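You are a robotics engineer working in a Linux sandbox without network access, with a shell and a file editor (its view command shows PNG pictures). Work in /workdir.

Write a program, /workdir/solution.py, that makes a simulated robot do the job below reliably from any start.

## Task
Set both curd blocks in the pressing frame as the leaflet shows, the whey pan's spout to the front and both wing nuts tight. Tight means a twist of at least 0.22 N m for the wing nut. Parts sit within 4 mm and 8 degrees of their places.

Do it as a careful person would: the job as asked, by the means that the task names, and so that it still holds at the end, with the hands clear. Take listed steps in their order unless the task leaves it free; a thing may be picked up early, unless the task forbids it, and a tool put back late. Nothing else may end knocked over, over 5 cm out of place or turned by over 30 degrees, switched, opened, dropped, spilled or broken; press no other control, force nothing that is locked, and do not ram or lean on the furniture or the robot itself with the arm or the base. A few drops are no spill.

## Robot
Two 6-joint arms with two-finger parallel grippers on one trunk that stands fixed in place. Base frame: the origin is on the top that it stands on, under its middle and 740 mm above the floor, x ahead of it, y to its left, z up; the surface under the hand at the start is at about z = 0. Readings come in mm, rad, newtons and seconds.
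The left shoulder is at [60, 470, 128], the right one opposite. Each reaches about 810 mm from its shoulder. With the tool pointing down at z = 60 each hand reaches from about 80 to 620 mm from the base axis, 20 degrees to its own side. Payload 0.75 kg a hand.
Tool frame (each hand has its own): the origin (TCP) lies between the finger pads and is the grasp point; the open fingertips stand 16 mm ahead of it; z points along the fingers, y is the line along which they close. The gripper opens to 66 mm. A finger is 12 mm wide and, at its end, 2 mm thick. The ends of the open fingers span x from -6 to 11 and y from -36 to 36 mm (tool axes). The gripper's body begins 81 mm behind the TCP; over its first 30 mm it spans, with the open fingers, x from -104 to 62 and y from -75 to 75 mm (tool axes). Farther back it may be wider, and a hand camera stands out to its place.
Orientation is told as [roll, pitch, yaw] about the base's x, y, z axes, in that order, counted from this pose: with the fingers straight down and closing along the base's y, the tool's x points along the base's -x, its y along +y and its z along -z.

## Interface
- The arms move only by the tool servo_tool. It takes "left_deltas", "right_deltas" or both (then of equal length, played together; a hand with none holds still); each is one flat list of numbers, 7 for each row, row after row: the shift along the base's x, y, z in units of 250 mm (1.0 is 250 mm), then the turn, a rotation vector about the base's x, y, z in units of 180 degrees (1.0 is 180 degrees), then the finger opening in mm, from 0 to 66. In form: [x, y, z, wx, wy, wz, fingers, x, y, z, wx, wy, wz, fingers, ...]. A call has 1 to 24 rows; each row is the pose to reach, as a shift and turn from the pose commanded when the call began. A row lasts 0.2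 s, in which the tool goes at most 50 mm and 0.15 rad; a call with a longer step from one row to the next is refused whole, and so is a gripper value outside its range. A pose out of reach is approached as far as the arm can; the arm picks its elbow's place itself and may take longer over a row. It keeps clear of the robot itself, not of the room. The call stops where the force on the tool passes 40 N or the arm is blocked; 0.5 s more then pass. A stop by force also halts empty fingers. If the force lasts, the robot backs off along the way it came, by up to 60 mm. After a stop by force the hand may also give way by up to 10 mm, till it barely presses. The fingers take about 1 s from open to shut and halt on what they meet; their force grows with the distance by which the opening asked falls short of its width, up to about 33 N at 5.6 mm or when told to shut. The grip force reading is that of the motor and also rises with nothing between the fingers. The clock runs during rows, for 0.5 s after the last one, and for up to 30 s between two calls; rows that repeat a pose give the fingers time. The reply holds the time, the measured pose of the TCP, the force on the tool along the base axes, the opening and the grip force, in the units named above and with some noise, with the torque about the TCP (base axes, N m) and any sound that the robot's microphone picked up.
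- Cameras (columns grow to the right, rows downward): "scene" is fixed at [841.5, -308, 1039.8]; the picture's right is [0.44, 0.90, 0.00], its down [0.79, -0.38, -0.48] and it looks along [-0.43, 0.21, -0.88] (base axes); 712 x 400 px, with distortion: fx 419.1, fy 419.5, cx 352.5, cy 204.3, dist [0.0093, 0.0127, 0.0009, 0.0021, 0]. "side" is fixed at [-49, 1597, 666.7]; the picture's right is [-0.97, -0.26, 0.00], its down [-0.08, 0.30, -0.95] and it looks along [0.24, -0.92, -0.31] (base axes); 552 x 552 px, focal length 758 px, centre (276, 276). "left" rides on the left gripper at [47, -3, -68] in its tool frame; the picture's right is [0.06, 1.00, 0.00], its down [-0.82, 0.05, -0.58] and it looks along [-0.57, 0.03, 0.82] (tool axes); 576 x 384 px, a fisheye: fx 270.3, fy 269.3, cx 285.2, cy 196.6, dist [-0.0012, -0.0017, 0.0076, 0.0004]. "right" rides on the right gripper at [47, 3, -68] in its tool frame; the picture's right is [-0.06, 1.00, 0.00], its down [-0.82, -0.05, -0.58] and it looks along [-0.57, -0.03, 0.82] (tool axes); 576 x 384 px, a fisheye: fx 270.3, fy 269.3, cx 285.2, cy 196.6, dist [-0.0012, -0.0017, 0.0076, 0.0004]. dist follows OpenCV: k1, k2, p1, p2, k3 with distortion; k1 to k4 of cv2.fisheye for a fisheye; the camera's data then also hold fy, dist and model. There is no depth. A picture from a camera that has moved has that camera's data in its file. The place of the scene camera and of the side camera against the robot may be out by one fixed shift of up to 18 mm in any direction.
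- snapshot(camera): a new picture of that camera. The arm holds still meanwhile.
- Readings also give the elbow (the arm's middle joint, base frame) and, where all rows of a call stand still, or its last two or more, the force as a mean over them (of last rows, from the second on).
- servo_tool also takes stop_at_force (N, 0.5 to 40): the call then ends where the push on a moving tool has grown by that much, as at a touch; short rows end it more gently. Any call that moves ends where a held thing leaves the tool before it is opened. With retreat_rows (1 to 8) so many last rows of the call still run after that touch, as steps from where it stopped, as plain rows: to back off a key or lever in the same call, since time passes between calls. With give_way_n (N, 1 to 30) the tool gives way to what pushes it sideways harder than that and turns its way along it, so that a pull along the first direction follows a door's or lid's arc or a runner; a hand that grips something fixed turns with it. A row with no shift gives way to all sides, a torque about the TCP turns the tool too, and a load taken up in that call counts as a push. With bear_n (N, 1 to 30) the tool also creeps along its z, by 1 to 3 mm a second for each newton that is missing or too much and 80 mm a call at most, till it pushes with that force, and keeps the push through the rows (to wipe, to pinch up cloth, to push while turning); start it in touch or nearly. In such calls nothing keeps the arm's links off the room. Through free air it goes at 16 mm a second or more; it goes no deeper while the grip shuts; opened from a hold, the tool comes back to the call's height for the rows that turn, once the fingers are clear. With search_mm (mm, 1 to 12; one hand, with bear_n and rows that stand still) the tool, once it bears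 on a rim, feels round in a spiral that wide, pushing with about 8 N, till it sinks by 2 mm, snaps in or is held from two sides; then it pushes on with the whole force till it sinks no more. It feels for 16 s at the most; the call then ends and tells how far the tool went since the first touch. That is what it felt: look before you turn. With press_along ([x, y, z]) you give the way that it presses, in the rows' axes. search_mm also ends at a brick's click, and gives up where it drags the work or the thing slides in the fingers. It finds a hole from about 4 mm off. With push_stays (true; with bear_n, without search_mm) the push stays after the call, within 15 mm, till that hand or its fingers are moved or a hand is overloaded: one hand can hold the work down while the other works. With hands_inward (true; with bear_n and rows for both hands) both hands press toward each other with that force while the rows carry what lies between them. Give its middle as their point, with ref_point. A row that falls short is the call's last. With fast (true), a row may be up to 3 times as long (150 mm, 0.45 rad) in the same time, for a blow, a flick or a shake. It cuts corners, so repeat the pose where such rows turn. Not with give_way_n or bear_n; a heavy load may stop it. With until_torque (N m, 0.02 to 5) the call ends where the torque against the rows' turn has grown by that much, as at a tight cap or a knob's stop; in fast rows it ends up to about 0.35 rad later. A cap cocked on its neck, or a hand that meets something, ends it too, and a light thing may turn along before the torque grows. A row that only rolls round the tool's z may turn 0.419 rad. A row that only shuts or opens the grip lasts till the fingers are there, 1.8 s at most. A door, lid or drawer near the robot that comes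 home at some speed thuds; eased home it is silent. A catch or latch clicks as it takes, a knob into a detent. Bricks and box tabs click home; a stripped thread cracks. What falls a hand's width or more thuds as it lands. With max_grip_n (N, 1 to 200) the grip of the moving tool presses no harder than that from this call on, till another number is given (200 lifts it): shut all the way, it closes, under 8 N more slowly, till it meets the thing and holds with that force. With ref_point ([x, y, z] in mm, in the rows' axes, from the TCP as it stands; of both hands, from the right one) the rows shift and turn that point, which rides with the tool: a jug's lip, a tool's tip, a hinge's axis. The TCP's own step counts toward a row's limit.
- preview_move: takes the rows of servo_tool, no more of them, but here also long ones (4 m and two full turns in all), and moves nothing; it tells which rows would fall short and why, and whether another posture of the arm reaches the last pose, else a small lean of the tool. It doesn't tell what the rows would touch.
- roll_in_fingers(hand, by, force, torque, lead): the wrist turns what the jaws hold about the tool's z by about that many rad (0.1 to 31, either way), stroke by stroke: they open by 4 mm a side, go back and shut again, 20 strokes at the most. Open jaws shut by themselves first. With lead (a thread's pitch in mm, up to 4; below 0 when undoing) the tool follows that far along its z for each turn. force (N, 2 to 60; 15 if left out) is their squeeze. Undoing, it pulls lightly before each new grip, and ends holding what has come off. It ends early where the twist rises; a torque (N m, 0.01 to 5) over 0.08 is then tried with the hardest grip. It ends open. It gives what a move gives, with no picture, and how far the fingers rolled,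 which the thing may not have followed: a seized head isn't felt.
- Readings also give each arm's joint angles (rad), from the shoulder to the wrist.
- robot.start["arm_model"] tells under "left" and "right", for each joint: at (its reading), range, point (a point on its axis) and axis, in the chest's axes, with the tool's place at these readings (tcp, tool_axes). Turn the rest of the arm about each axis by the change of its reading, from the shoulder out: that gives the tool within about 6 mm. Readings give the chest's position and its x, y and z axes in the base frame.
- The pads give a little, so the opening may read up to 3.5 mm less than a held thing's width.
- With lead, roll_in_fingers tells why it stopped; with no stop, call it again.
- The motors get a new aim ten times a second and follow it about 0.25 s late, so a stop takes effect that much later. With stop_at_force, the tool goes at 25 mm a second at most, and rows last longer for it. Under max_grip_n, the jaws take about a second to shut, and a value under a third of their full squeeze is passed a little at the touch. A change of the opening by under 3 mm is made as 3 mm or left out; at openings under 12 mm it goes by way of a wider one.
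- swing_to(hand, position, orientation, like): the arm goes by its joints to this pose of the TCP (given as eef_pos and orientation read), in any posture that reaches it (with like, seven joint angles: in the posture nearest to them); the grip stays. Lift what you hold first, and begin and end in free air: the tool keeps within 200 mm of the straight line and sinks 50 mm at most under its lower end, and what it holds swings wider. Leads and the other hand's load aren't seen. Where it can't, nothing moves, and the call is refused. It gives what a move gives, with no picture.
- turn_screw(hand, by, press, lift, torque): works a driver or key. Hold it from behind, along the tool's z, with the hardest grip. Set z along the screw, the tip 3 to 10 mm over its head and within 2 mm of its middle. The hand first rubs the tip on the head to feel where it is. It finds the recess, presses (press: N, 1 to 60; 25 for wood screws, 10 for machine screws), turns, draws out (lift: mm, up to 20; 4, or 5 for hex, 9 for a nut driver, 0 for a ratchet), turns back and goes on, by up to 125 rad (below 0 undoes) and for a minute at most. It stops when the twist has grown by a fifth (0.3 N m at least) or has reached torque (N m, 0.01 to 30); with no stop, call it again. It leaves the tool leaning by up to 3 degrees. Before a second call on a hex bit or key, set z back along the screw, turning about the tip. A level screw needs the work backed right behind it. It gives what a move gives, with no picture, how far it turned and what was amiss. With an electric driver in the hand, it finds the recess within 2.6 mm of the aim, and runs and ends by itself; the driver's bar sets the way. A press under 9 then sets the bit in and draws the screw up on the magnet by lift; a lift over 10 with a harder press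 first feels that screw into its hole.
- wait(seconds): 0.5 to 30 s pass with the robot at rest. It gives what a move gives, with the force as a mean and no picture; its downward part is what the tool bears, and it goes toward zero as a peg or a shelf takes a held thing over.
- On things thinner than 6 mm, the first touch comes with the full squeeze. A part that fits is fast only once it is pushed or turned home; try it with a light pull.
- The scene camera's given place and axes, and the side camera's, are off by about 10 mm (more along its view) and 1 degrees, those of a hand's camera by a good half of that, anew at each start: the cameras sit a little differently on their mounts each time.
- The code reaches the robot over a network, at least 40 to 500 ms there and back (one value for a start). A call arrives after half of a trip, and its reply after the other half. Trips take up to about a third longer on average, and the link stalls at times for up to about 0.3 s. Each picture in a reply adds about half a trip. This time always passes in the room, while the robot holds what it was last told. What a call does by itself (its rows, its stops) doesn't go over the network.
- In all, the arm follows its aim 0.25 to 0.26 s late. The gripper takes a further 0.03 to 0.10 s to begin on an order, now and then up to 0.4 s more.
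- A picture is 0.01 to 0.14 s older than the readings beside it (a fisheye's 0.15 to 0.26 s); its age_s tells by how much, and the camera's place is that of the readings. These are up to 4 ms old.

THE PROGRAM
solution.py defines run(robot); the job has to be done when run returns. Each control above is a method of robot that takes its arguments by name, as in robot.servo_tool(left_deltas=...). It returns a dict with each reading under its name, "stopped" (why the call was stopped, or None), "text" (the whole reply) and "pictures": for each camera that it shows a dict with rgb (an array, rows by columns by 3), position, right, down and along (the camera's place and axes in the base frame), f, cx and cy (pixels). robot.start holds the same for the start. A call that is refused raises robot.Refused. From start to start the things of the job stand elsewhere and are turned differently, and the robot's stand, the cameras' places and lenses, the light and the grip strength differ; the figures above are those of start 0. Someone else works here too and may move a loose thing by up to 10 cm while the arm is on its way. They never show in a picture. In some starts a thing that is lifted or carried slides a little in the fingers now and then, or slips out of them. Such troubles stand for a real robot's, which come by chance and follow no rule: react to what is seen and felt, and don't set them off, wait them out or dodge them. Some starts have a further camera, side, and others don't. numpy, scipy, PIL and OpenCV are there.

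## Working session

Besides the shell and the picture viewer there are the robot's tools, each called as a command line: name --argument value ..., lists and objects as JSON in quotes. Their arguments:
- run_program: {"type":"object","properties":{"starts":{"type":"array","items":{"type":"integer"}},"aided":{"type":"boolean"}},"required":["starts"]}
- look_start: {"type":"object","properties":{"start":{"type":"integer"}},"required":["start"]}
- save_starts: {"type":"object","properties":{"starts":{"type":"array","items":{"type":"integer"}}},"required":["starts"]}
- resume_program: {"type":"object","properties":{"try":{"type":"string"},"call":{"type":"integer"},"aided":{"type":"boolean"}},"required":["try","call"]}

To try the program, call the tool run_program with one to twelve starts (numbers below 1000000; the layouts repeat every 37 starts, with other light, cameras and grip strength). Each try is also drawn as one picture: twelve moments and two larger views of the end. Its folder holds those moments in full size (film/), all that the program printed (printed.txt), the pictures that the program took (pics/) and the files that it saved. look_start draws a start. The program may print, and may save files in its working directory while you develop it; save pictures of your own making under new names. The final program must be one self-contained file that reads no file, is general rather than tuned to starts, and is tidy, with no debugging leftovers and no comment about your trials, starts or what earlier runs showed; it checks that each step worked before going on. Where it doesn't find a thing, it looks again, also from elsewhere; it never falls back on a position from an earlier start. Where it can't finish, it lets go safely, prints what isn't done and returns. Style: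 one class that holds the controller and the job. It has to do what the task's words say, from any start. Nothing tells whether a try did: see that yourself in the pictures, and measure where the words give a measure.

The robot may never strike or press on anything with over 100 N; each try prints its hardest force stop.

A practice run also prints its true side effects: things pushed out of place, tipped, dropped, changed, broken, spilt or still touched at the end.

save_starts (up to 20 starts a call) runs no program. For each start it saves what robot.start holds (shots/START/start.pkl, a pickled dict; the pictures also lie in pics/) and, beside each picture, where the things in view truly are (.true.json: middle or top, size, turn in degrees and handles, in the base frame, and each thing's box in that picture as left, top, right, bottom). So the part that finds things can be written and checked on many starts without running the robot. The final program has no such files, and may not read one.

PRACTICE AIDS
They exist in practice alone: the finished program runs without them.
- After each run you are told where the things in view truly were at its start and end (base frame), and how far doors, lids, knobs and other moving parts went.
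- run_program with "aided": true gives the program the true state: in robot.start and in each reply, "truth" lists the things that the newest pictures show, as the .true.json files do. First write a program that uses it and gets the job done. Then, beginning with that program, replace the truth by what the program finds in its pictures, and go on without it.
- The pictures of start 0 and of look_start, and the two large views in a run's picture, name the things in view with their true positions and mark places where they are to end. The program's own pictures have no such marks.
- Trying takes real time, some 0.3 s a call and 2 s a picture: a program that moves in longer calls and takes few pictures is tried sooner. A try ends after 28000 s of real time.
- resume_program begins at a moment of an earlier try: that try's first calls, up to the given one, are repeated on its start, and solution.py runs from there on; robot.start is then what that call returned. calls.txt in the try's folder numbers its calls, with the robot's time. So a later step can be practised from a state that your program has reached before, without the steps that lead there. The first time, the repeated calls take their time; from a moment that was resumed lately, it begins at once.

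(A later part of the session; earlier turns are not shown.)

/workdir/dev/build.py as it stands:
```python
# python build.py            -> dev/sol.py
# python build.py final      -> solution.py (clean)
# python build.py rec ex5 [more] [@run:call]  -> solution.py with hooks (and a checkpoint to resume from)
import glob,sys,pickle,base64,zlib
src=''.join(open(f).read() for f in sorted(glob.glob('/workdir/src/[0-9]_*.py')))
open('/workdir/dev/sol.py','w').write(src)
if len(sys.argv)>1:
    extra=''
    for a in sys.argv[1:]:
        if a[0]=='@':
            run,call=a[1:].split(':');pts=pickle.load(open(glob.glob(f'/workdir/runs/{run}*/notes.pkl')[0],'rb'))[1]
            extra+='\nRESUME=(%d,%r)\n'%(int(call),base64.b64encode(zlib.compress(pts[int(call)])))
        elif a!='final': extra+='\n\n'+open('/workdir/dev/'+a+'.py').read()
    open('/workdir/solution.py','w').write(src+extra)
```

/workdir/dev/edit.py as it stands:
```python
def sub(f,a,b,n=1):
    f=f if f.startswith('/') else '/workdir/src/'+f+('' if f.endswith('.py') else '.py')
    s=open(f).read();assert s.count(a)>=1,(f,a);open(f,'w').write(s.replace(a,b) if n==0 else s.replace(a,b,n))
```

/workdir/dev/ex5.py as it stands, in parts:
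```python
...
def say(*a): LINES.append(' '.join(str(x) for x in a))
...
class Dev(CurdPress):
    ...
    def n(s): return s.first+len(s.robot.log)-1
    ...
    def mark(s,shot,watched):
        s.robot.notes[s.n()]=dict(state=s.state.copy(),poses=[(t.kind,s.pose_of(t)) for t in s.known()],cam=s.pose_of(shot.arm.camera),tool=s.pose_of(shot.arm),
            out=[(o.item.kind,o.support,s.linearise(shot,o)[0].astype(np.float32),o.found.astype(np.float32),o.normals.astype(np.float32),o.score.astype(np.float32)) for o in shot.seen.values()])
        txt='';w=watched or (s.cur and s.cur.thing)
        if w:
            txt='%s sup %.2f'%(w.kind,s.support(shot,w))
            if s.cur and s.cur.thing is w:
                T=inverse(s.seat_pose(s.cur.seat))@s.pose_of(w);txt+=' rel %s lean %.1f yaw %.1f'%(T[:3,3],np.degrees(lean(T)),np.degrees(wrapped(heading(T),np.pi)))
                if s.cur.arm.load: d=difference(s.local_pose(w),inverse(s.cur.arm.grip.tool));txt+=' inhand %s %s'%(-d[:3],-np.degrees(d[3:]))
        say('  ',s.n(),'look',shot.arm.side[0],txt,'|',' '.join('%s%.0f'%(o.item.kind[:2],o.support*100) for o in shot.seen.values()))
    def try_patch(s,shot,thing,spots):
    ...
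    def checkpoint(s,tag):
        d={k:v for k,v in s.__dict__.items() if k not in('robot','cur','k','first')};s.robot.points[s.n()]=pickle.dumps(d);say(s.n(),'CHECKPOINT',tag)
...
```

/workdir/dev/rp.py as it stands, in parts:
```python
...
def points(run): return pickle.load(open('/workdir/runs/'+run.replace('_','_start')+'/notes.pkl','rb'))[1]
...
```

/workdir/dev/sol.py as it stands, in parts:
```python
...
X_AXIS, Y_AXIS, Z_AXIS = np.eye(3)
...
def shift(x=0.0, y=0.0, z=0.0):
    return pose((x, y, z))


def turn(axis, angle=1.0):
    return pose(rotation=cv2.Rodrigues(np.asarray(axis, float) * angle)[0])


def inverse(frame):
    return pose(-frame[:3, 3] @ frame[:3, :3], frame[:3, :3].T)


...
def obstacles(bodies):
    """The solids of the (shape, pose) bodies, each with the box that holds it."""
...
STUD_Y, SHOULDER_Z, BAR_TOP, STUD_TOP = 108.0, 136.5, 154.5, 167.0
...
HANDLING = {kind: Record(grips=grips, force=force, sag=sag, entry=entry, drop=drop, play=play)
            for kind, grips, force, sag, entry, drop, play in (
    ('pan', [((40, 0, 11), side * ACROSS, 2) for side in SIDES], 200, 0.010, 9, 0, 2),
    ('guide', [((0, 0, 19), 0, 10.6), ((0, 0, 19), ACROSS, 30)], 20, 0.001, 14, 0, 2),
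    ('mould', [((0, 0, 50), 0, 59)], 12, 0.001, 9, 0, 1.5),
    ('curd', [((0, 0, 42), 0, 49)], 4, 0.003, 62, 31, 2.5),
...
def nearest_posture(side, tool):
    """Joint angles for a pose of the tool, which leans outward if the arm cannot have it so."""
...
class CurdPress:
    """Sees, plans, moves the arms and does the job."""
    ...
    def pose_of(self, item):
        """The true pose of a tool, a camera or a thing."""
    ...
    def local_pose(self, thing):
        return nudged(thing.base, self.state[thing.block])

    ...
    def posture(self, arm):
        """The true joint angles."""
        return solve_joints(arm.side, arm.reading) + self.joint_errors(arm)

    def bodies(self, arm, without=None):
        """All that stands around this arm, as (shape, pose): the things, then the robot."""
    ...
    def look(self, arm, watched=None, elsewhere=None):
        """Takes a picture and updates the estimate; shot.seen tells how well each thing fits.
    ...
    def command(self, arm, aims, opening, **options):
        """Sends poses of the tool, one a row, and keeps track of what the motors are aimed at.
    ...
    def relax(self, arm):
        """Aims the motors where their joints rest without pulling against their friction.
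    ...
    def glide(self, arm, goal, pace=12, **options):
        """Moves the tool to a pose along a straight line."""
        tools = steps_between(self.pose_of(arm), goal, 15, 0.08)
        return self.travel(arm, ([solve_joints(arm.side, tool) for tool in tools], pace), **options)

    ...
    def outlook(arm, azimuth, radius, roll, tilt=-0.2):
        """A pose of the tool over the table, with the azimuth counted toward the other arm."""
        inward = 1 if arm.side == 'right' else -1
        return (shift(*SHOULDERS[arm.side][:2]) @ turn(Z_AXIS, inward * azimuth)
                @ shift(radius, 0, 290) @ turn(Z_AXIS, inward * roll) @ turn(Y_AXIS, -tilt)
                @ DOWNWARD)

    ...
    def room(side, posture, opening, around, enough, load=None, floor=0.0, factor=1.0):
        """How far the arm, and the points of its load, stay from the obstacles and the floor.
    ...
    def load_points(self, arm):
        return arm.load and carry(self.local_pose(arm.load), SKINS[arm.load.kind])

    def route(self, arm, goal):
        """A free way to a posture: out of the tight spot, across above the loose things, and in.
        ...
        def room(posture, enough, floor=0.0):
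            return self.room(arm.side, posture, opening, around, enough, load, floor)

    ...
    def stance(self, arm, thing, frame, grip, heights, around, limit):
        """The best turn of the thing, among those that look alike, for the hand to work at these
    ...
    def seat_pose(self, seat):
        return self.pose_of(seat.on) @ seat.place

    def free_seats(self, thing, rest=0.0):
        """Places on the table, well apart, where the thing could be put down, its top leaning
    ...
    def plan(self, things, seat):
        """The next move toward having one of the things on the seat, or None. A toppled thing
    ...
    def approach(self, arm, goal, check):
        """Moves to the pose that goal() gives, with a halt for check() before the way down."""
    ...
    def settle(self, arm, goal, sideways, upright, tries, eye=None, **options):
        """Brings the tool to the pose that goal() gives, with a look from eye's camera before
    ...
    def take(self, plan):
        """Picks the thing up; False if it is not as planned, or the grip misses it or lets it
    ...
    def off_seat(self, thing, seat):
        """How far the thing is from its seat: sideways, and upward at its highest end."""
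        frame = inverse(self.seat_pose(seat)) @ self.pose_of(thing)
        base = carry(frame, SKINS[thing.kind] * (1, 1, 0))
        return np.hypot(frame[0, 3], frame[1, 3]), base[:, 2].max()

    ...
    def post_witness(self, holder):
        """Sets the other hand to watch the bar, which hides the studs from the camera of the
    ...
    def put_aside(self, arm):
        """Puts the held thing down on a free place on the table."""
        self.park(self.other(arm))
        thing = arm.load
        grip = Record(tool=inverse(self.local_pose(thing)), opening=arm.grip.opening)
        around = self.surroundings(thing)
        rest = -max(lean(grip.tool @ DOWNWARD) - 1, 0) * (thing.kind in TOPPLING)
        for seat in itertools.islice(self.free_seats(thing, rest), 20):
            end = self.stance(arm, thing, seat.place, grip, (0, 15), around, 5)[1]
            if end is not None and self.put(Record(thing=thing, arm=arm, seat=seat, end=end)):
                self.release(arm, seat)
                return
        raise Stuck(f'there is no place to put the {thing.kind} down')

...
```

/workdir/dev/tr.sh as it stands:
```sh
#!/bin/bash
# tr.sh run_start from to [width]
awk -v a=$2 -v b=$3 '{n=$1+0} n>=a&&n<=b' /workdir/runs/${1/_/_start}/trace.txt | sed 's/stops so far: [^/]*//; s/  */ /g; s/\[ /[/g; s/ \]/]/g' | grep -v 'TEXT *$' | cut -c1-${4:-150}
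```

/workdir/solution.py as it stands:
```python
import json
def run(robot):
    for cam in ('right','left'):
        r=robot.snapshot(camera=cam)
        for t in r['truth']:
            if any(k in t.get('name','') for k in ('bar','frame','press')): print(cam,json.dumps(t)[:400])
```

resume_program --try "023_start19" --call 387

```text
start 19: the program ran to its end; ended at 966 s after 146 calls; force stops 0; side effects: none; picture: runs/026_start19/film.png
truly, at the start (base frame, mm): whey pan middle [260.0, 296.0, 9.0], turned -101.0 degrees; mould guide middle [443.0, 234.0, 15.0], turned -65.0 degrees; baby mould middle [520.0, -255.0, 33.0], turned 115.0 degrees; curd block middle [394.0, -198.0, 23.0], turned -60.0 degrees; mould follower middle [244.0, 43.0, 18.0], turned -92.0 degrees; press spring middle [216.0, -347.0, 20.0], turned 70.0 degrees; spring pad middle [282.0, 488.0, 9.0], turned 94.0 degrees; baby mould middle [691.0, -349.0, 33.0], turned 17.0 degrees; curd block middle [418.0, -342.0, 23.0], turned -92.0 degrees; mould follower middle [289.0, -379.0, 18.0], turned -177.0 degrees; press spring middle [628.0, -278.0, 20.0], turned 67.0 degrees; spring pad middle [444.0, 471.0, 9.0], turned 142.0 degrees; pressing bar middle [551.0, 279.0, 9.0], turned -90.0 degrees; wing nut middle [175.0, -140.0, 13.0], turned 22.0 degrees; wing nut middle [240.0, -232.0, 13.0], turned -91.0 degrees; leaflet middle [683.0, 34.0, 133.0], turned -91.0 degrees
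truly, at the end (base frame, mm): whey pan middle [354.0, 9.0, 29.0], turned -90.0 degrees; mould guide middle [370.0, 10.0, 39.0], turned -90.0 degrees; baby mould middle [370.0, 57.0, 57.0], turned 145.0 degrees; mould follower middle [370.0, 57.0, 92.0], turned -76.0 degrees; press spring middle [370.0, -37.0, 106.0], turned 99.0 degrees; spring pad middle [369.0, 58.0, 127.0], turned 33.0 degrees; baby mould middle [370.0, -38.0, 57.0], turned -29.0 degrees; mould follower middle [371.0, -38.0, 92.0], turned -133.0 degrees; press spring middle [370.0, 58.0, 106.0], turned 112.0 degrees; spring pad middle [370.0, -37.0, 127.0], turned 128.0 degrees; pressing bar middle [372.0, 16.0, 176.0], turned -89.0 degrees; wing nut middle [175.0, -140.0, 13.0], turned 22.0 degrees; wing nut middle [240.0, -232.0, 13.0], turned -91.0 degrees
Not done, as there is no place to put the bar down. Not in place: bar, nut, nut. Wing nuts not tight: 2.
calls 533 cpu 34 12 0
```

```bash
cd /workdir/dev; export OPENBLAS_NUM_THREADS=1; ./tr.sh 026_19 395 415 140;  ./tr.sh 026_19 525 540 140 | uniq | head -20; cat > t49.py <<'E'
from rp import *
import pickle
pts=points('026_19');print(list(pts))
c=CurdPress.__new__(CurdPress);c.__dict__.update(pickle.loads(pts[sorted(pts)[-2]]))
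for t in c.things: t.shape=SHAPES[t.kind]
for arm in c.arms:
    around,load=obstacles(c.bodies(arm,arm.load)),c.load_points(arm);tool=c.pose_of(arm);print(arm.side,tool[:3,3],c.posture(arm))
    print([round(c.room(arm.side,nearest_posture(arm.side,shift(z=up)@tool),arm.opening,around,30,load)) for up in range(0,300,15)])
    print(bool(c.route(arm,nearest_posture(arm.side,c.outlook(arm,0,200,0,tilt=0)))))
E
python t49.py; python look.py 026_19 407 s=1.6
```

```text
 395 glide err [-0. 1.3 0.4] [0.1 0.1 -0.] F [-0.7 0.2 -4.5] w 35.2 
 396 look l bar sup 1.00 rel [180.7 270.5 -105.7] lean 0.2 yaw -0.1 inhand [-0.7 -0.1 2.1] [0.3 -0. 0.1] | ba100
396 PUT [-22. 17.5 -7.1 7.2]
 398 look l bar sup 0.99 rel [0.3 7.6 90.9] lean 0.7 yaw 0.4 inhand [-1.5 -0.1 2.4] [0.2 0.1 0.1] | pa87 ba99 nu100
 401 look r bar sup 0.84 rel [-0.2 6.8 45.9] lean 0.2 yaw -0.2 inhand [-1. -0.1 2.1] [0.1 -0. 0.1] | fr84 pa55 ba84 gu75 mo69 mo69 fo50 fo57
 402 glide err [-0.8 -0.7 0.7] [0. 0. -0.3] F [7.7 -10.2 2.5] w 35.2 
 403 look r bar sup 0.80 rel [-0.9 6.5 35.8] lean 0.1 yaw -0.3 inhand [-0.9 -0.1 2.1] [0.1 -0. 0.1] | fr84 pa58 ba80 gu79 mo74 mo72 fo40 fo6
 404 glide err [0.1 0.6 0.5] [-0.1 -0.1 0.] F [6.7 -9.6 1.2] w 35.2 
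 405 look r bar sup 0.80 rel [0.1 7.5 35.] lean 0.1 yaw 0.1 inhand [-0.9 -0.1 2.1] [0.1 -0. 0.1] | fr81 pa58 ba80 gu69 mo73 mo69 fo40 fo55 s
 406 glide err [0. 0.7 0.8] [-0.1 -0.1 0.2] F [-5.7 7.3 -4.1] w 35.2 
 407 look r bar sup 0.82 rel [0.1 7.5 35.3] lean 0.2 yaw 0.2 inhand [-0.8 -0.1 2.1] [0.1 -0. 0.1] | fr86 pa57 ba82 gu79 mo62 mo73 fo40 fo66 
 408 glide err [-0.1 0.2 0.4] [-0. -0. -0.1] F [-6.7 8.6 -6.1] w 35.2 
 409 look r bar sup 0.79 rel [-0.2 7.1 35.] lean 0.0 yaw -0.0 inhand [-0.8 -0.1 2.1] [0.1 -0. 0.1] | fr79 pa59 ba79 gu77 mo68 mo70 fo20 fo77
 410 glide err [-0.8 -0.1 6.4] [-0.7 -0.5 -0.3] F [2.8 -3.7 -0.4] w 35.2 
 411 look r bar sup 0.77 rel [-1.2 7.1 30.5] lean 0.7 yaw -0.5 inhand [-0.6 -0. 2.] [0.1 -0. 0.] | fr84 pa55 ba77 gu79 mo68 mo72 fo30 fo74 s
 412 glide err [-0.6 -0.3 6.2] [-0.6 -0.3 -0.3] F [-7.5 8.6 -0.9] w 35.2 
 413 look r bar sup 0.79 rel [-0.9 6.5 30.7] lean 0.5 yaw -0.5 inhand [-0.4 -0. 1.9] [0.1 -0.1 -0.] | fr86 pa55 ba79 gu78 mo70 mo77 fo30 fo7
 414 glide err [-0.3 -0. -0.5] [0.1 -0.1 -0.2] F [-7.4 8.3 -5.5] w 35.2 
 415 look r bar sup 0.77 rel [-0.4 7.1 34.7] lean 0.2 yaw -0.3 inhand [-0.2 -0.1 1.9] [0.1 -0.1 -0.1] | fr86 pa57 ba77 gu74 mo70 mo79 fo30 f
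 525 look r bar sup 0.79 rel [-0.6 8. 31.5] lean 0.7 yaw 0.2 inhand [5.1 -0.1 1.7] [0. -0.6 -0.6] | fr79 pa63 ba79 gu76 mo62 mo67 fo66 fo59 
 526 glide err [1.1 -0.5 7.1] [-0.8 -0.6 0.2] F [3.5 -1. 15.4] w 35.2 
 527 look r bar sup 0.81 rel [-0.3 7.9 31.6] lean 0.9 yaw 0.2 inhand [5.2 -0.1 1.7] [0. -0.6 -0.6] | fr82 pa63 ba81 gu79 mo63 mo75 fo67 fo65
527 put failed bar
527 CHECKPOINT aside
528 CHECKPOINT aside
529 TEXT stopped in row 10 (left hand): the force on the tool changed by as much as was asked; the commanded pose now lies on the row's line
 529 glide err [0.2 -1.9 167.6] [-3. -1.8 0.1] F [0.5 0.9 -0.3] w 35.2 stopped in row 10 (left hand): the force on the tool changed by as mu
 530 fingers 66.0 -> 66.0 F [1.6 -2.6 1.5]
533 CHECKPOINT end
[527, 528, 533]
left [375.75  19.54 185.56] [-0.89  0.52  0.99 -0.18  1.39  0.68]
[0, 14, 29, 30, 30, 30, 30, 30, 30, 30, 30, 30, 30, 30, 30, 30, 30, 30, 30, 30]
True
right [ 259.92 -468.74  288.85] [ 0.01 -0.5   1.84  0.    1.8   0.  ]
[30, 30, 30, 30, 30, 30, 30, 30, 30, 30, 30, 30, 30, 30, 30, 30, 30, 30, 30, 30]
True
```

View /workdir/tmp/look.png

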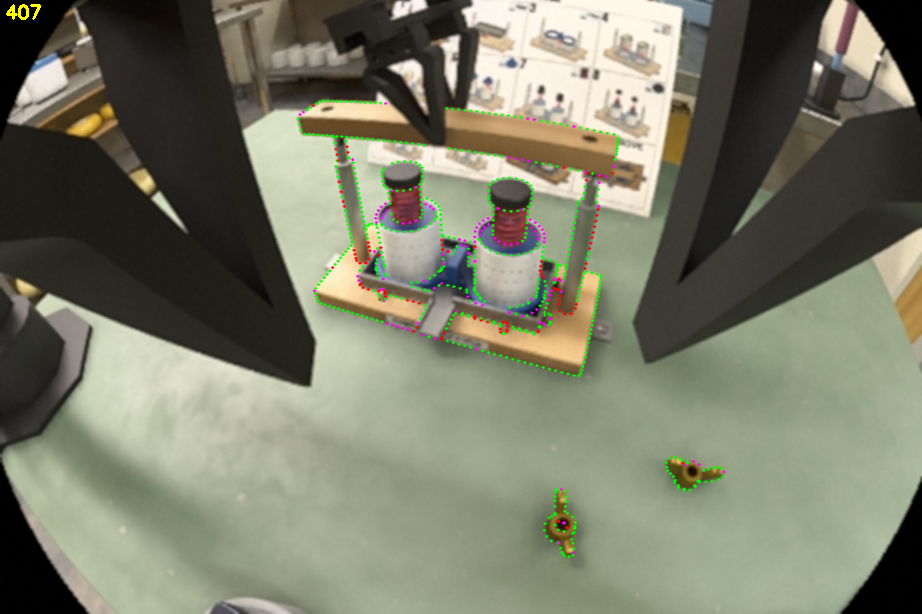

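```bash
cd /workdir/dev; export OPENBLAS_NUM_THREADS=1; python - <<'E'
from edit import sub
sub('6_skills','''        for seat in itertools.islice(self.free_seats(thing, rest), 20):
            end = self.stance(arm, thing, seat.place, grip, (0, 15), around, 5)[1]
''','''        for drop, seat in itertools.product(
                (0, 3, 8), itertools.islice(self.free_seats(thing, rest), 20)):
            seat.entry = seat.drop = drop
            end = self.stance(arm, thing, seat.place, grip, (drop, drop + 15), around, 5)[1]
''')
sub('6_skills','''        """Puts the held thing down on a free place on the table."""
''','''        """Puts the held thing down on a free place on the table, letting it go a little above
        that if the fingertips are in the way."""
''')
sub('/workdir/dev/ex5.py','''        say('  ',s.n(),'look',''','''        tr=[t for t in s.robot.log[-1][2].get('truth',()) if w and w.kind=='bar' and t['name']=='pressing bar']
        if tr:
            c0=s.pose_of(s.frame)[:2,3];c0=np.array([220,-90])+50*np.round((c0-(220,-90))/50);txt='ERR %s '%((inverse(s.pose_of(s.frame))@s.pose_of(w))[:3,3]+(0,0,9)-(np.array(tr[0]['centre'])-(*c0,0)))+txt
        say('  ',s.n(),'look',''')
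E
python build.py rec ex5 ex11 @023_start19:387
```

```text
(no output)
```

resume_program --try "023_start19" --call 387 --aided true

```text
start 19: the program ran to its end; ended at 2086 s after 880 calls; force stops 0; side effects: none; picture: runs/027_start19/film.png
truly, at the start (base frame, mm): whey pan middle [260.0, 296.0, 9.0], turned -101.0 degrees; mould guide middle [443.0, 234.0, 15.0], turned -65.0 degrees; baby mould middle [520.0, -255.0, 33.0], turned 115.0 degrees; curd block middle [394.0, -198.0, 23.0], turned -60.0 degrees; mould follower middle [244.0, 43.0, 18.0], turned -92.0 degrees; press spring middle [216.0, -347.0, 20.0], turned 70.0 degrees; spring pad middle [282.0, 488.0, 9.0], turned 94.0 degrees; baby mould middle [691.0, -349.0, 33.0], turned 17.0 degrees; curd block middle [418.0, -342.0, 23.0], turned -92.0 degrees; mould follower middle [289.0, -379.0, 18.0], turned -177.0 degrees; press spring middle [628.0, -278.0, 20.0], turned 67.0 degrees; spring pad middle [444.0, 471.0, 9.0], turned 142.0 degrees; pressing bar middle [551.0, 279.0, 9.0], turned -90.0 degrees; wing nut middle [175.0, -140.0, 13.0], turned 22.0 degrees; wing nut middle [240.0, -232.0, 13.0], turned -91.0 degrees; leaflet middle [683.0, 34.0, 133.0], turned -91.0 degrees
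truly, at the end (base frame, mm): whey pan middle [354.0, 9.0, 29.0], turned -90.0 degrees; mould guide middle [370.0, 10.0, 39.0], turned -90.0 degrees; baby mould middle [370.0, 57.0, 57.0], turned 145.0 degrees; mould follower middle [370.0, 57.0, 92.0], turned -76.0 degrees; press spring middle [370.0, -37.0, 106.0], turned 99.0 degrees; spring pad middle [369.0, 58.0, 127.0], turned 33.0 degrees; baby mould middle [370.0, -38.0, 57.0], turned -29.0 degrees; mould follower middle [371.0, -38.0, 92.0], turned -133.0 degrees; press spring middle [370.0, 58.0, 106.0], turned 112.0 degrees; spring pad middle [370.0, -37.0, 127.0], turned 128.0 degrees; pressing bar middle [370.0, 9.0, 146.0], turned -90.0 degrees; wing nut middle [175.0, -140.0, 13.0], turned 22.0 degrees; wing nut middle [240.0, -232.0, 13.0], turned -91.0 degrees
calls 1267 cpu 207 13 0
```

```bash
cd /workdir/dev; ./tr.sh 027_19 387 1300 125 | grep -v "glide\|fingers" | awk '!/look/{print; k=0} /look/{k++; if(k<4||k%14==0) print}' | cut -c1-110 | head -90
```

```text
387 TAKE bar left tilt 16 cost 1.0 lean 0 to 0 [559.5 276.5 0.]
 389 look l ERR [1. -0.6 -0.] bar sup 1.00 rel [182. 268.4 -136.5] lean 0.3 yaw -0.0 | fr96 ba100
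 391 look l ERR [0.5 -0.8 0.] bar sup 1.00 rel [181.5 268.2 -136.5] lean 0.3 yaw -0.0 | fr100 ba100
 396 look l ERR [-0. -0.3 0.] bar sup 0.99 rel [182. 269.7 -105.5] lean 0.7 yaw -0.5 inhand [-0.8 -0. 0.9] [-0
396 PUT [-21.9 16.6 -7.1 7.9]
 398 look l ERR [0.7 0.7 0.1] bar sup 0.99 rel [0.7 7.7 90.6] lean 0.9 yaw 0.3 inhand [-1.8 -0. 1.2] [-0.1 -0.
 401 look r ERR [-0.4 0.6 -0.2] bar sup 0.84 rel [-1.4 6.6 45.3] lean 0.2 yaw -0.1 inhand [-1.4 -0. 1.] [-0.2 
 403 look r ERR [-0.3 0.1 0.] bar sup 0.81 rel [-0.3 7.1 34.5] lean 0.4 yaw -0.2 inhand [-1.5 -0. 1.] [-0.2 -0
 425 look r ERR [-1.3 0.3 0.6] bar sup 0.76 rel [-0.3 7.3 31.1] lean 0.8 yaw -0.2 inhand [0.3 0.1 0.5] [-0.4 -
 453 look r ERR [-1.5 0.6 0.5] bar sup 0.77 rel [-1.5 6.6 34.] lean 0.1 yaw 0.0 inhand [1.7 0. 0.4] [-0.5 -0.5
 481 look r ERR [-1.9 -0.2 1.1] bar sup 0.72 rel [0.1 8.8 31.6] lean 0.8 yaw -0.0 inhand [2.9 -0.1 0.4] [-0.5 
 509 look r ERR [-2.3 0.4 0.5] bar sup 0.80 rel [1.7 6.4 35.] lean 0.2 yaw -0.0 inhand [4.2 -0.1 0.5] [-0.5 -0
 537 look r ERR [-2.3 0.7 1.1] bar sup 0.81 rel [-0.3 4.7 37.6] lean 0.5 yaw 0.3 inhand [5.1 -0.1 0.6] [-0.6 -
563 put failed bar
563 CHECKPOINT aside
564 PUT [-21.3 18.6 -9.9 9.1]
 566 look l ERR [0.5 -5.3 -0.3] bar sup 0.97 rel [0.9 -4.9 91.9] lean 1.7 yaw 1.6 inhand [2.8 0. -0.5] [-0.4 -
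 568 look l ERR [0.4 -5.1 -0.2] bar sup 0.98 rel [-0.2 0.4 17.] lean 0.3 yaw 0.3 inhand [2.2 0.1 -0.3] [-0.3 -
 570 look l ERR [0.9 -4.7 0.4] bar sup 1.00 rel [0.2 -0.3 7.6] lean 0.2 yaw -0.1 inhand [1.8 0. -0.1] [-0.3 -4
575 TAKE bar right tilt 24 cost 1.0 lean 0 to 0 [199.8 61.8 -0.]
 579 look r ERR [0.6 0.3 -0.2] bar sup 1.00 rel [-176.4 55.3 -136.7] lean 0.1 yaw -0.3 | fr59 pa63 ba100 gu76 
 581 look r ERR [1.5 0.4 -0.1] bar sup 1.00 rel [-175.5 55.4 -136.6] lean 0.1 yaw -0.3 | fr100 pa77 ba100 gu53
 585 look r ERR [1.7 -1.1 -0.2] bar sup 1.00 rel [-174.3 53.9 -105.7] lean 0.6 yaw -0.2 inhand [0.4 0.1 0.2] [
585 PUT [-24.2 18. -5.7 7.9]
 587 look r ERR [0.9 -1.6 0.5] bar sup 0.63 rel [1.9 -2.6 122.] lean 2.2 yaw -0.7 inhand [0.4 -0. 0.4] [0.1 0.
 591 look l ERR [0.3 0.1 0.7] bar sup 0.92 rel [0.3 -1.9 47.2] lean 0.3 yaw 0.0 inhand [1.3 0. -0.2] [0.1 0.1 
 593 look l ERR [0. 0.2 -0.2] bar sup 0.95 rel [2. -3.8 35.3] lean 0.3 yaw 0.2 inhand [1.4 0. -0.2] [0. 0.1 -0
 615 look l ERR [-0.7 -0.5 -0.3] bar sup 0.88 rel [1.3 -3.5 34.2] lean 0.2 yaw -0.1 inhand [2. 0.1 -0.5] [-0.2
 643 look l ERR [-0.2 -0.4 0.2] bar sup 0.92 rel [1.8 -2.4 30.7] lean 0.9 yaw 0.4 inhand [2.9 0.1 -0.8] [-0.2 
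 671 look l ERR [-0.4 -0.4 -0.5] bar sup 0.86 rel [1.6 -2.4 35.] lean 0.3 yaw 0.1 inhand [2.5 -0.1 -0.7] [-0.3
 699 look l ERR [-0.4 -0.8 0.5] bar sup 0.87 rel [1.6 -0.8 34.] lean 0.2 yaw -0.3 inhand [3.7 -0.1 -0.9] [-0.3
 727 look l ERR [-0.3 0.7 0.] bar sup 0.91 rel [2.7 -2.3 30.5] lean 0.8 yaw 0.5 inhand [3.5 -1.4 -1.2] [-0.2 3
 755 look l ERR [-0.4 -0.1 0.2] bar sup 0.92 rel [2.6 -4.1 30.7] lean 0.9 yaw 0.4 inhand [3.9 -1. -1.2] [-0.5 
 783 look l ERR [-0.3 -0.6 -0.2] bar sup 0.85 rel [-0.3 -3.6 34.3] lean 0.1 yaw 0.2 inhand [4.3 -0.7 -1.4] [-0
 811 look l ERR [-1. 0.2 0.7] bar sup 0.85 rel [-0. -1.8 35.2] lean 0.1 yaw 0.1 inhand [4.9 -0.4 -1.3] [-0.8 1
817 put failed bar
817 CHECKPOINT aside
818 PUT [-24.1 17.2 -4.6 7.5]
 820 look r ERR [-0.5 5.4 1.2] bar sup 0.74 rel [-0.8 1.8 120.2] lean 2.0 yaw -0.7 inhand [6.4 0.1 -0.9] [-1.1
 822 look r ERR [1.3 4.8 0.8] bar sup 0.90 rel [1. -0.8 14.8] lean 0.5 yaw -0.0 inhand [6.3 0.2 -1.1] [-1.1 3.
 824 look r ERR [1.1 4.4 0.9] bar sup 0.94 rel [0.9 -1.1 3.9] lean 0.2 yaw -0.4 inhand [5.8 0.2 -1.2] [-1.1 3.
829 TAKE bar left tilt 16 cost 1.1 lean 0 to 0 [200.3 57.6 -0.]
 833 look l ERR [0.5 -0.1 -0.] bar sup 1.00 rel [-176.5 46.9 -136.5] lean 0.3 yaw 0.1 | fr85 pa55 ba100 gu72 m
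 835 look l ERR [0.7 0.2 0.1] bar sup 1.00 rel [-176.3 47.2 -136.4] lean 0.2 yaw 0.1 | fr61 pa19 ba100 nu100
 839 look l ERR [0.4 0. 0.5] bar sup 1.00 rel [-176.6 46. -105.] lean 0.3 yaw 0.2 inhand [-0.4 0. 1.] [-0. -0.
839 PUT [-21.3 17.6 -9.5 8.7]
 842 look l ERR [0.2 0.2 1.] bar sup 1.00 rel [1.2 -3.8 91.5] lean 1.6 yaw -0.1 inhand [-0.5 0.2 1.3] [-0. -0.
 845 look r ERR [0.1 0.3 0.2] bar sup 0.81 rel [1.1 -1.7 46.7] lean 0.2 yaw 0.3 inhand [-0.4 0.1 1.3] [0.1 -0.
 847 look r ERR [-0.3 0.2 0.8] bar sup 0.84 rel [0.7 -2.8 36.3] lean 0.2 yaw 0.1 inhand [-0.4 0.1 1.3] [0.1 -0
 869 look r ERR [-1.1 0.1 0.7] bar sup 0.91 rel [1.9 -2.9 31.2] lean 0.5 yaw 0.1 inhand [-0.8 0.1 1.4] [0.2 -0
 897 look r ERR [-1. 0.4 1.] bar sup 0.88 rel [1. -3.6 31.5] lean 0.7 yaw -0.1 inhand [-1.5 0.1 1.6] [0.3 -0.2
 925 look r ERR [-1.6 1.2 1.4] bar sup 0.84 rel [1.4 0.2 34.9] lean 0.1 yaw 0.1 inhand [-1.9 0. 1.7] [0.4 -0.2
 953 look r ERR [-0.7 0.3 1.1] bar sup 0.84 rel [2.3 -3.7 31.6] lean 0.8 yaw 0.1 inhand [-2. 0.2 1.3] [0.3 -1.
 981 look r ERR [-1.4 0.7 1.2] bar sup 0.83 rel [-0.4 -3.3 34.7] lean 0.0 yaw 0.1 inhand [-2.3 0.2 1.3] [0.5 -
 1009 look r ERR [-1. 0.7 1.2] bar sup 0.85 rel [-1. -1.3 33.7] lean 0.1 yaw 0.1 inhand [-2.6 0.3 1.4] [0.5 -0
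1023 put failed bar
1023 CHECKPOINT aside
1024 PUT [-22.7 17.8 -5.8 9.]
 1027 look l ERR [0.8 1.4 0.3] bar sup 1.00 rel [0.6 -3.2 149.2] lean 2.4 yaw 0.9 inhand [-2.3 -0.1 1.3] [0.3 
 1029 look l ERR [0.7 2. 1.3] bar sup 1.00 rel [-0.5 -0.5 15.2] lean 0.4 yaw -0.3 inhand [-2.2 -0. 1.2] [0.3 0
 1031 look l ERR [0.9 1.4 1.2] bar sup 1.00 rel [-0.2 -1.1 4.1] lean 0.5 yaw -0.2 inhand [-2.2 -0. 1.2] [0.3 0
1036 TAKE bar left tilt 24 cost 1.3 lean 0 to 0 [199.5 57.7 0.2]
 1038 look l ERR [0.5 -0.3 0.3] bar sup 1.00 rel [-177.5 48.7 -136.2] lean 0.2 yaw 0.0 | fr97 pa66 ba100 gu75 
 1040 look l ERR [1. 0.6 0.3] bar sup 1.00 rel [-177. 49.6 -136.2] lean 0.2 yaw 0.2 | fr90 pa38 ba100
 1044 look l ERR [0.7 1.2 0.1] bar sup 1.00 rel [-177.3 48.2 -104.4] lean 0.3 yaw 0.2 inhand [-1.1 -0. 0.2] [0
1044 PUT [-23.4 18.1 -4.1 7.8]
 1047 look l ERR [0.3 0.1 -0.3] bar sup 1.00 rel [0.3 -2.9 91.2] lean 0.1 yaw -0.1 inhand [-1.2 0.1 0.4] [0.1 
 1050 look r ERR [0. 0.4 1.2] bar sup 0.89 rel [1. -1.6 46.7] lean 0.2 yaw 0.1 inhand [-1.1 0.1 0.5] [0.1 -0.4
 1052 look r ERR [0.8 0.2 0.9] bar sup 0.83 rel [0.8 -2.8 34.4] lean 0.3 yaw 0.1 inhand [-1.1 0.1 0.5] [0. -0.
 1074 look r ERR [-0.6 0.7 1.1] bar sup 0.84 rel [1.4 -2.3 34.6] lean 0.2 yaw 0.1 inhand [-1.6 0.1 0.6] [-0. -
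 1102 look r ERR [-1.8 0.6 1.3] bar sup 0.83 rel [1.2 -2.4 34.8] lean 0.3 yaw -0.1 inhand [-2.3 0.1 0.7] [-0.1
 1130 look r ERR [-2.2 0.4 1.5] bar sup 0.82 rel [1.8 -4.6 32.] lean 1.0 yaw -0.1 inhand [-2.9 -0.1 0.8] [-0.1
 1158 look r ERR [-2.6 0.2 1.7] bar sup 0.87 rel [3.4 -2.8 35.2] lean 0.1 yaw 0.1 inhand [-4.1 -0.3 1.1] [-0.2
 1186 look r ERR [-1.9 0.2 2.1] bar sup 0.83 rel [2.1 -5.8 32.6] lean 1.2 yaw 0.0 inhand [-5.1 -0.2 1.4] [-0.2
 1214 look r ERR [-1. -0.4 2.2] bar sup 0.84 rel [-1. -1.4 34.7] lean 0.3 yaw -0.0 inhand [-4.7 -0.3 1.5] [-0.
1220 put failed bar
1220 CHECKPOINT aside
1221 PUT [-25.4 18.2 -5. 8.8]
 1224 look l ERR [0. 3. 1.1] bar sup 1.00 rel [-1.3 -5.4 120.9] lean 3.0 yaw 0.7 inhand [-3.8 0. 1.] [-0.4 1.7
 1226 look l ERR [0.7 3.5 1.5] bar sup 1.00 rel [-0.5 -1.8 18.3] lean 0.5 yaw 0.2 inhand [-3.6 0.1 0.7] [-0.4 
 1228 look l ERR [1.2 3.2 1.1] bar sup 1.00 rel [0. -1.1 7.] lean 0.3 yaw 0.2 inhand [-3.4 0.1 0.6] [-0.4 2. -
1233 TAKE bar right tilt 24 cost 1.4 lean 0 to 0 [199.1 56.9 0.2]
 1237 look r ERR [-0.2 0.5 0.3] bar sup 1.00 rel [-178.2 47.5 -136.2] lean 0.3 yaw -0.7 | fr71 pa60 ba100 gu76
 1239 look r ERR [-0.3 0.5 0.3] bar sup 1.00 rel [-178.3 47.5 -136.2] lean 0.3 yaw -0.3 | fr72 pa61 ba100
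 1244 look r ERR [-0.1 -0. 0.6] bar sup 1.00 rel [-178.1 48. -104.9] lean 0.2 yaw -0.3 inhand [-1.7 -0.1 -0.1]
1244 PUT [-23.6 18.4 -6.5 7.8]
 1246 look r ERR [0.8 -1.5 0.9] bar sup 1.00 rel [2.8 -2.5 90.4] lean 0.2 yaw -0.3 inhand [-1.7 -0.2 -0.] [0.2
 1249 look l ERR [0. 0.7 0.4] bar sup 0.90 rel [0. -1.3 47.9] lean 0.3 yaw 0.1 inhand [-2.5 -0.1 -0.4] [0.1 -0
 1251 look l ERR [0.3 0.3 0.3] bar sup 0.95 rel [1.3 -3.7 35.8] lean 0.4 yaw 0.2 inhand [-2.5 -0.1 -0.4] [0.2 
1267 CHECKPOINT end
```

```bash
cd /workdir/dev; export OPENBLAS_NUM_THREADS=1; cat > ex12.py <<'E'
# spiral search trials with the bar aimed beside its studs
def _assemble(s):
    h=HANDLING['bar'];seat=Record(on=s.frame,place=shift(z=SHOULDER_Z),entry=h.entry,drop=h.drop,play=h.play,tilt=1)
    thing=[t for t in s.things if t.kind=='bar'][0];plan=s.plan([thing],seat);arm=plan.arm
    assert s.take(plan)
    def goal(z,x=0,y=0,yaw=0): return shift(x,y,z)@s.seat_pose(seat)@turn(Z_AXIS,plan.end+np.radians(yaw))@inverse(s.local_pose(thing))
    s.approach(arm,lambda:goal(45),lambda:True);eye=s.post_witness(arm);s.look(eye,thing)
    for off,mm in (((1,-2.5,0),4),((2.5,0,0),4),((0,2.5,0),4),((-2,1,0.4),4),((2,2,0),6),((-3,-1,0),6),((0,-2,0.8),6),((0,3.5,0),6)):
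        say(s.n(),'TRIAL',off,mm)
        s.glide(arm,goal(36,*off),6,hold=2);s.settle(arm,lambda:goal(34.5,*off),.6,2.5,3,eye)
        s.glide(arm,goal(28,*off),4,hold=2,touching=True);s.look(eye,thing)
        r=s.command(arm,[arm.aim]*2,0,bear_n=8,search_mm=mm,press_along=[0,0,-1]);arm.adrift=True
        say(s.n(),'RESULT',r,s.robot.log[-1][2]['clock']-s.robot.log[-2][2]['clock']);s.look(eye,thing);s.relax(arm);s.look(eye,thing)
        s.glide(arm,shift(z=38-s.off_seat(thing,seat)[1])@s.pose_of(arm),4,hold=2,touching=True);s.look(eye,thing)
    s.checkpoint('x');s.put_aside(arm)
Dev.assemble=_assemble
E
python build.py rec ex5 ex12 @023_start19:387
```

```text
(no output)
```

resume_program --try "023_start19" --call 387 --aided true

```text
start 19: the program ran to its end; ended at 786 s after 20 calls; force stops 0; side effects: bp bar is still touched; picture: runs/028_start19/film.png
truly, at the start (base frame, mm): whey pan middle [260.0, 296.0, 9.0], turned -101.0 degrees; mould guide middle [443.0, 234.0, 15.0], turned -65.0 degrees; baby mould middle [520.0, -255.0, 33.0], turned 115.0 degrees; curd block middle [394.0, -198.0, 23.0], turned -60.0 degrees; mould follower middle [244.0, 43.0, 18.0], turned -92.0 degrees; press spring middle [216.0, -347.0, 20.0], turned 70.0 degrees; spring pad middle [282.0, 488.0, 9.0], turned 94.0 degrees; baby mould middle [691.0, -349.0, 33.0], turned 17.0 degrees; curd block middle [418.0, -342.0, 23.0], turned -92.0 degrees; mould follower middle [289.0, -379.0, 18.0], turned -177.0 degrees; press spring middle [628.0, -278.0, 20.0], turned 67.0 degrees; spring pad middle [444.0, 471.0, 9.0], turned 142.0 degrees; pressing bar middle [551.0, 279.0, 9.0], turned -90.0 degrees; wing nut middle [175.0, -140.0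, 13.0], turned 22.0 degrees; wing nut middle [240.0, -232.0, 13.0], turned -91.0 degrees; leaflet middle [683.0, 34.0, 133.0], turned -91.0 degrees
truly, at the end (base frame, mm): whey pan middle [354.0, 9.0, 29.0], turned -90.0 degrees; mould guide middle [370.0, 10.0, 39.0], turned -90.0 degrees; baby mould middle [370.0, 57.0, 57.0], turned 145.0 degrees; mould follower middle [370.0, 57.0, 92.0], turned -76.0 degrees; press spring middle [370.0, -37.0, 106.0], turned 99.0 degrees; spring pad middle [369.0, 58.0, 127.0], turned 33.0 degrees; baby mould middle [370.0, -38.0, 57.0], turned -29.0 degrees; mould follower middle [371.0, -38.0, 92.0], turned -133.0 degrees; press spring middle [370.0, 58.0, 106.0], turned 112.0 degrees; spring pad middle [370.0, -37.0, 127.0], turned 128.0 degrees; pressing bar middle [371.0, 9.0, 164.0], turned -90.0 degrees; wing nut middle [175.0, -140.0, 13.0], turned 22.0 degrees; wing nut middle [240.0, -232.0, 13.0], turned -91.0 degrees; leaflet middle [683.0, 34.0, 133.0], turned -91.0 degrees
1, in run
    try: c.run()
         ~~~~~^^
  File "solution.py", line 1906, in run
    self.assemble()
    ~~~~~~~~~~~~~^^
  File "solution.py", line 2039, in _assemble
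    say(s.n(),'RESULT',r,s.robot.log[-1][2]['clock']-s.robot.log[-2][2]['clock']);s.look(eye,thing);s.relax(arm);s.look(eye,thing)
                                                     ~~~~~~~~~~~~~~~~~~^^^^^^^^^
KeyError: 'clock'

calls 407 cpu 3 12 0
```

```bash
cd /workdir/dev; export OPENBLAS_NUM_THREADS=1; sed -i "s/,s.robot.log\[-1\]\[2\]\['clock'\]-s.robot.log\[-2\]\[2\]\['clock'\])/)/" ex12.py; python build.py rec ex5 ex12 @023_start19:387
```

```text
(no output)
```

resume_program --try "023_start19" --call 387 --aided true

```text
start 19: the program ran to its end; ended at 1019 s after 151 calls; force stops 0; side effects: none; picture: runs/029_start19/film.png
truly, at the start (base frame, mm): whey pan middle [260.0, 296.0, 9.0], turned -101.0 degrees; mould guide middle [443.0, 234.0, 15.0], turned -65.0 degrees; baby mould middle [520.0, -255.0, 33.0], turned 115.0 degrees; curd block middle [394.0, -198.0, 23.0], turned -60.0 degrees; mould follower middle [244.0, 43.0, 18.0], turned -92.0 degrees; press spring middle [216.0, -347.0, 20.0], turned 70.0 degrees; spring pad middle [282.0, 488.0, 9.0], turned 94.0 degrees; baby mould middle [691.0, -349.0, 33.0], turned 17.0 degrees; curd block middle [418.0, -342.0, 23.0], turned -92.0 degrees; mould follower middle [289.0, -379.0, 18.0], turned -177.0 degrees; press spring middle [628.0, -278.0, 20.0], turned 67.0 degrees; spring pad middle [444.0, 471.0, 9.0], turned 142.0 degrees; pressing bar middle [551.0, 279.0, 9.0], turned -90.0 degrees; wing nut middle [175.0, -140.0, 13.0], turned 22.0 degrees; wing nut middle [240.0, -232.0, 13.0], turned -91.0 degrees; leaflet middle [683.0, 34.0, 133.0], turned -91.0 degrees
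truly, at the end (base frame, mm): whey pan middle [354.0, 9.0, 29.0], turned -90.0 degrees; mould guide middle [370.0, 10.0, 39.0], turned -90.0 degrees; baby mould middle [370.0, 57.0, 57.0], turned 145.0 degrees; mould follower middle [370.0, 57.0, 92.0], turned -76.0 degrees; press spring middle [370.0, -37.0, 106.0], turned 99.0 degrees; spring pad middle [369.0, 58.0, 127.0], turned 33.0 degrees; baby mould middle [370.0, -38.0, 57.0], turned -29.0 degrees; mould follower middle [371.0, -38.0, 92.0], turned -133.0 degrees; press spring middle [370.0, 58.0, 106.0], turned 112.0 degrees; spring pad middle [370.0, -37.0, 127.0], turned 128.0 degrees; pressing bar middle [165.0, 2.0, 9.0], turned -135.0 degrees; wing nut middle [175.0, -140.0, 13.0], turned 22.0 degrees; wing nut middle [240.0, -232.0, 13.0], turned -91.0 degrees
solution.py:863: RuntimeWarning: Mean of empty slice.
  outline.share = seen.mean()
  ret = ret.dtype.type(ret / rcount)
calls 538 cpu 36 12 0
```

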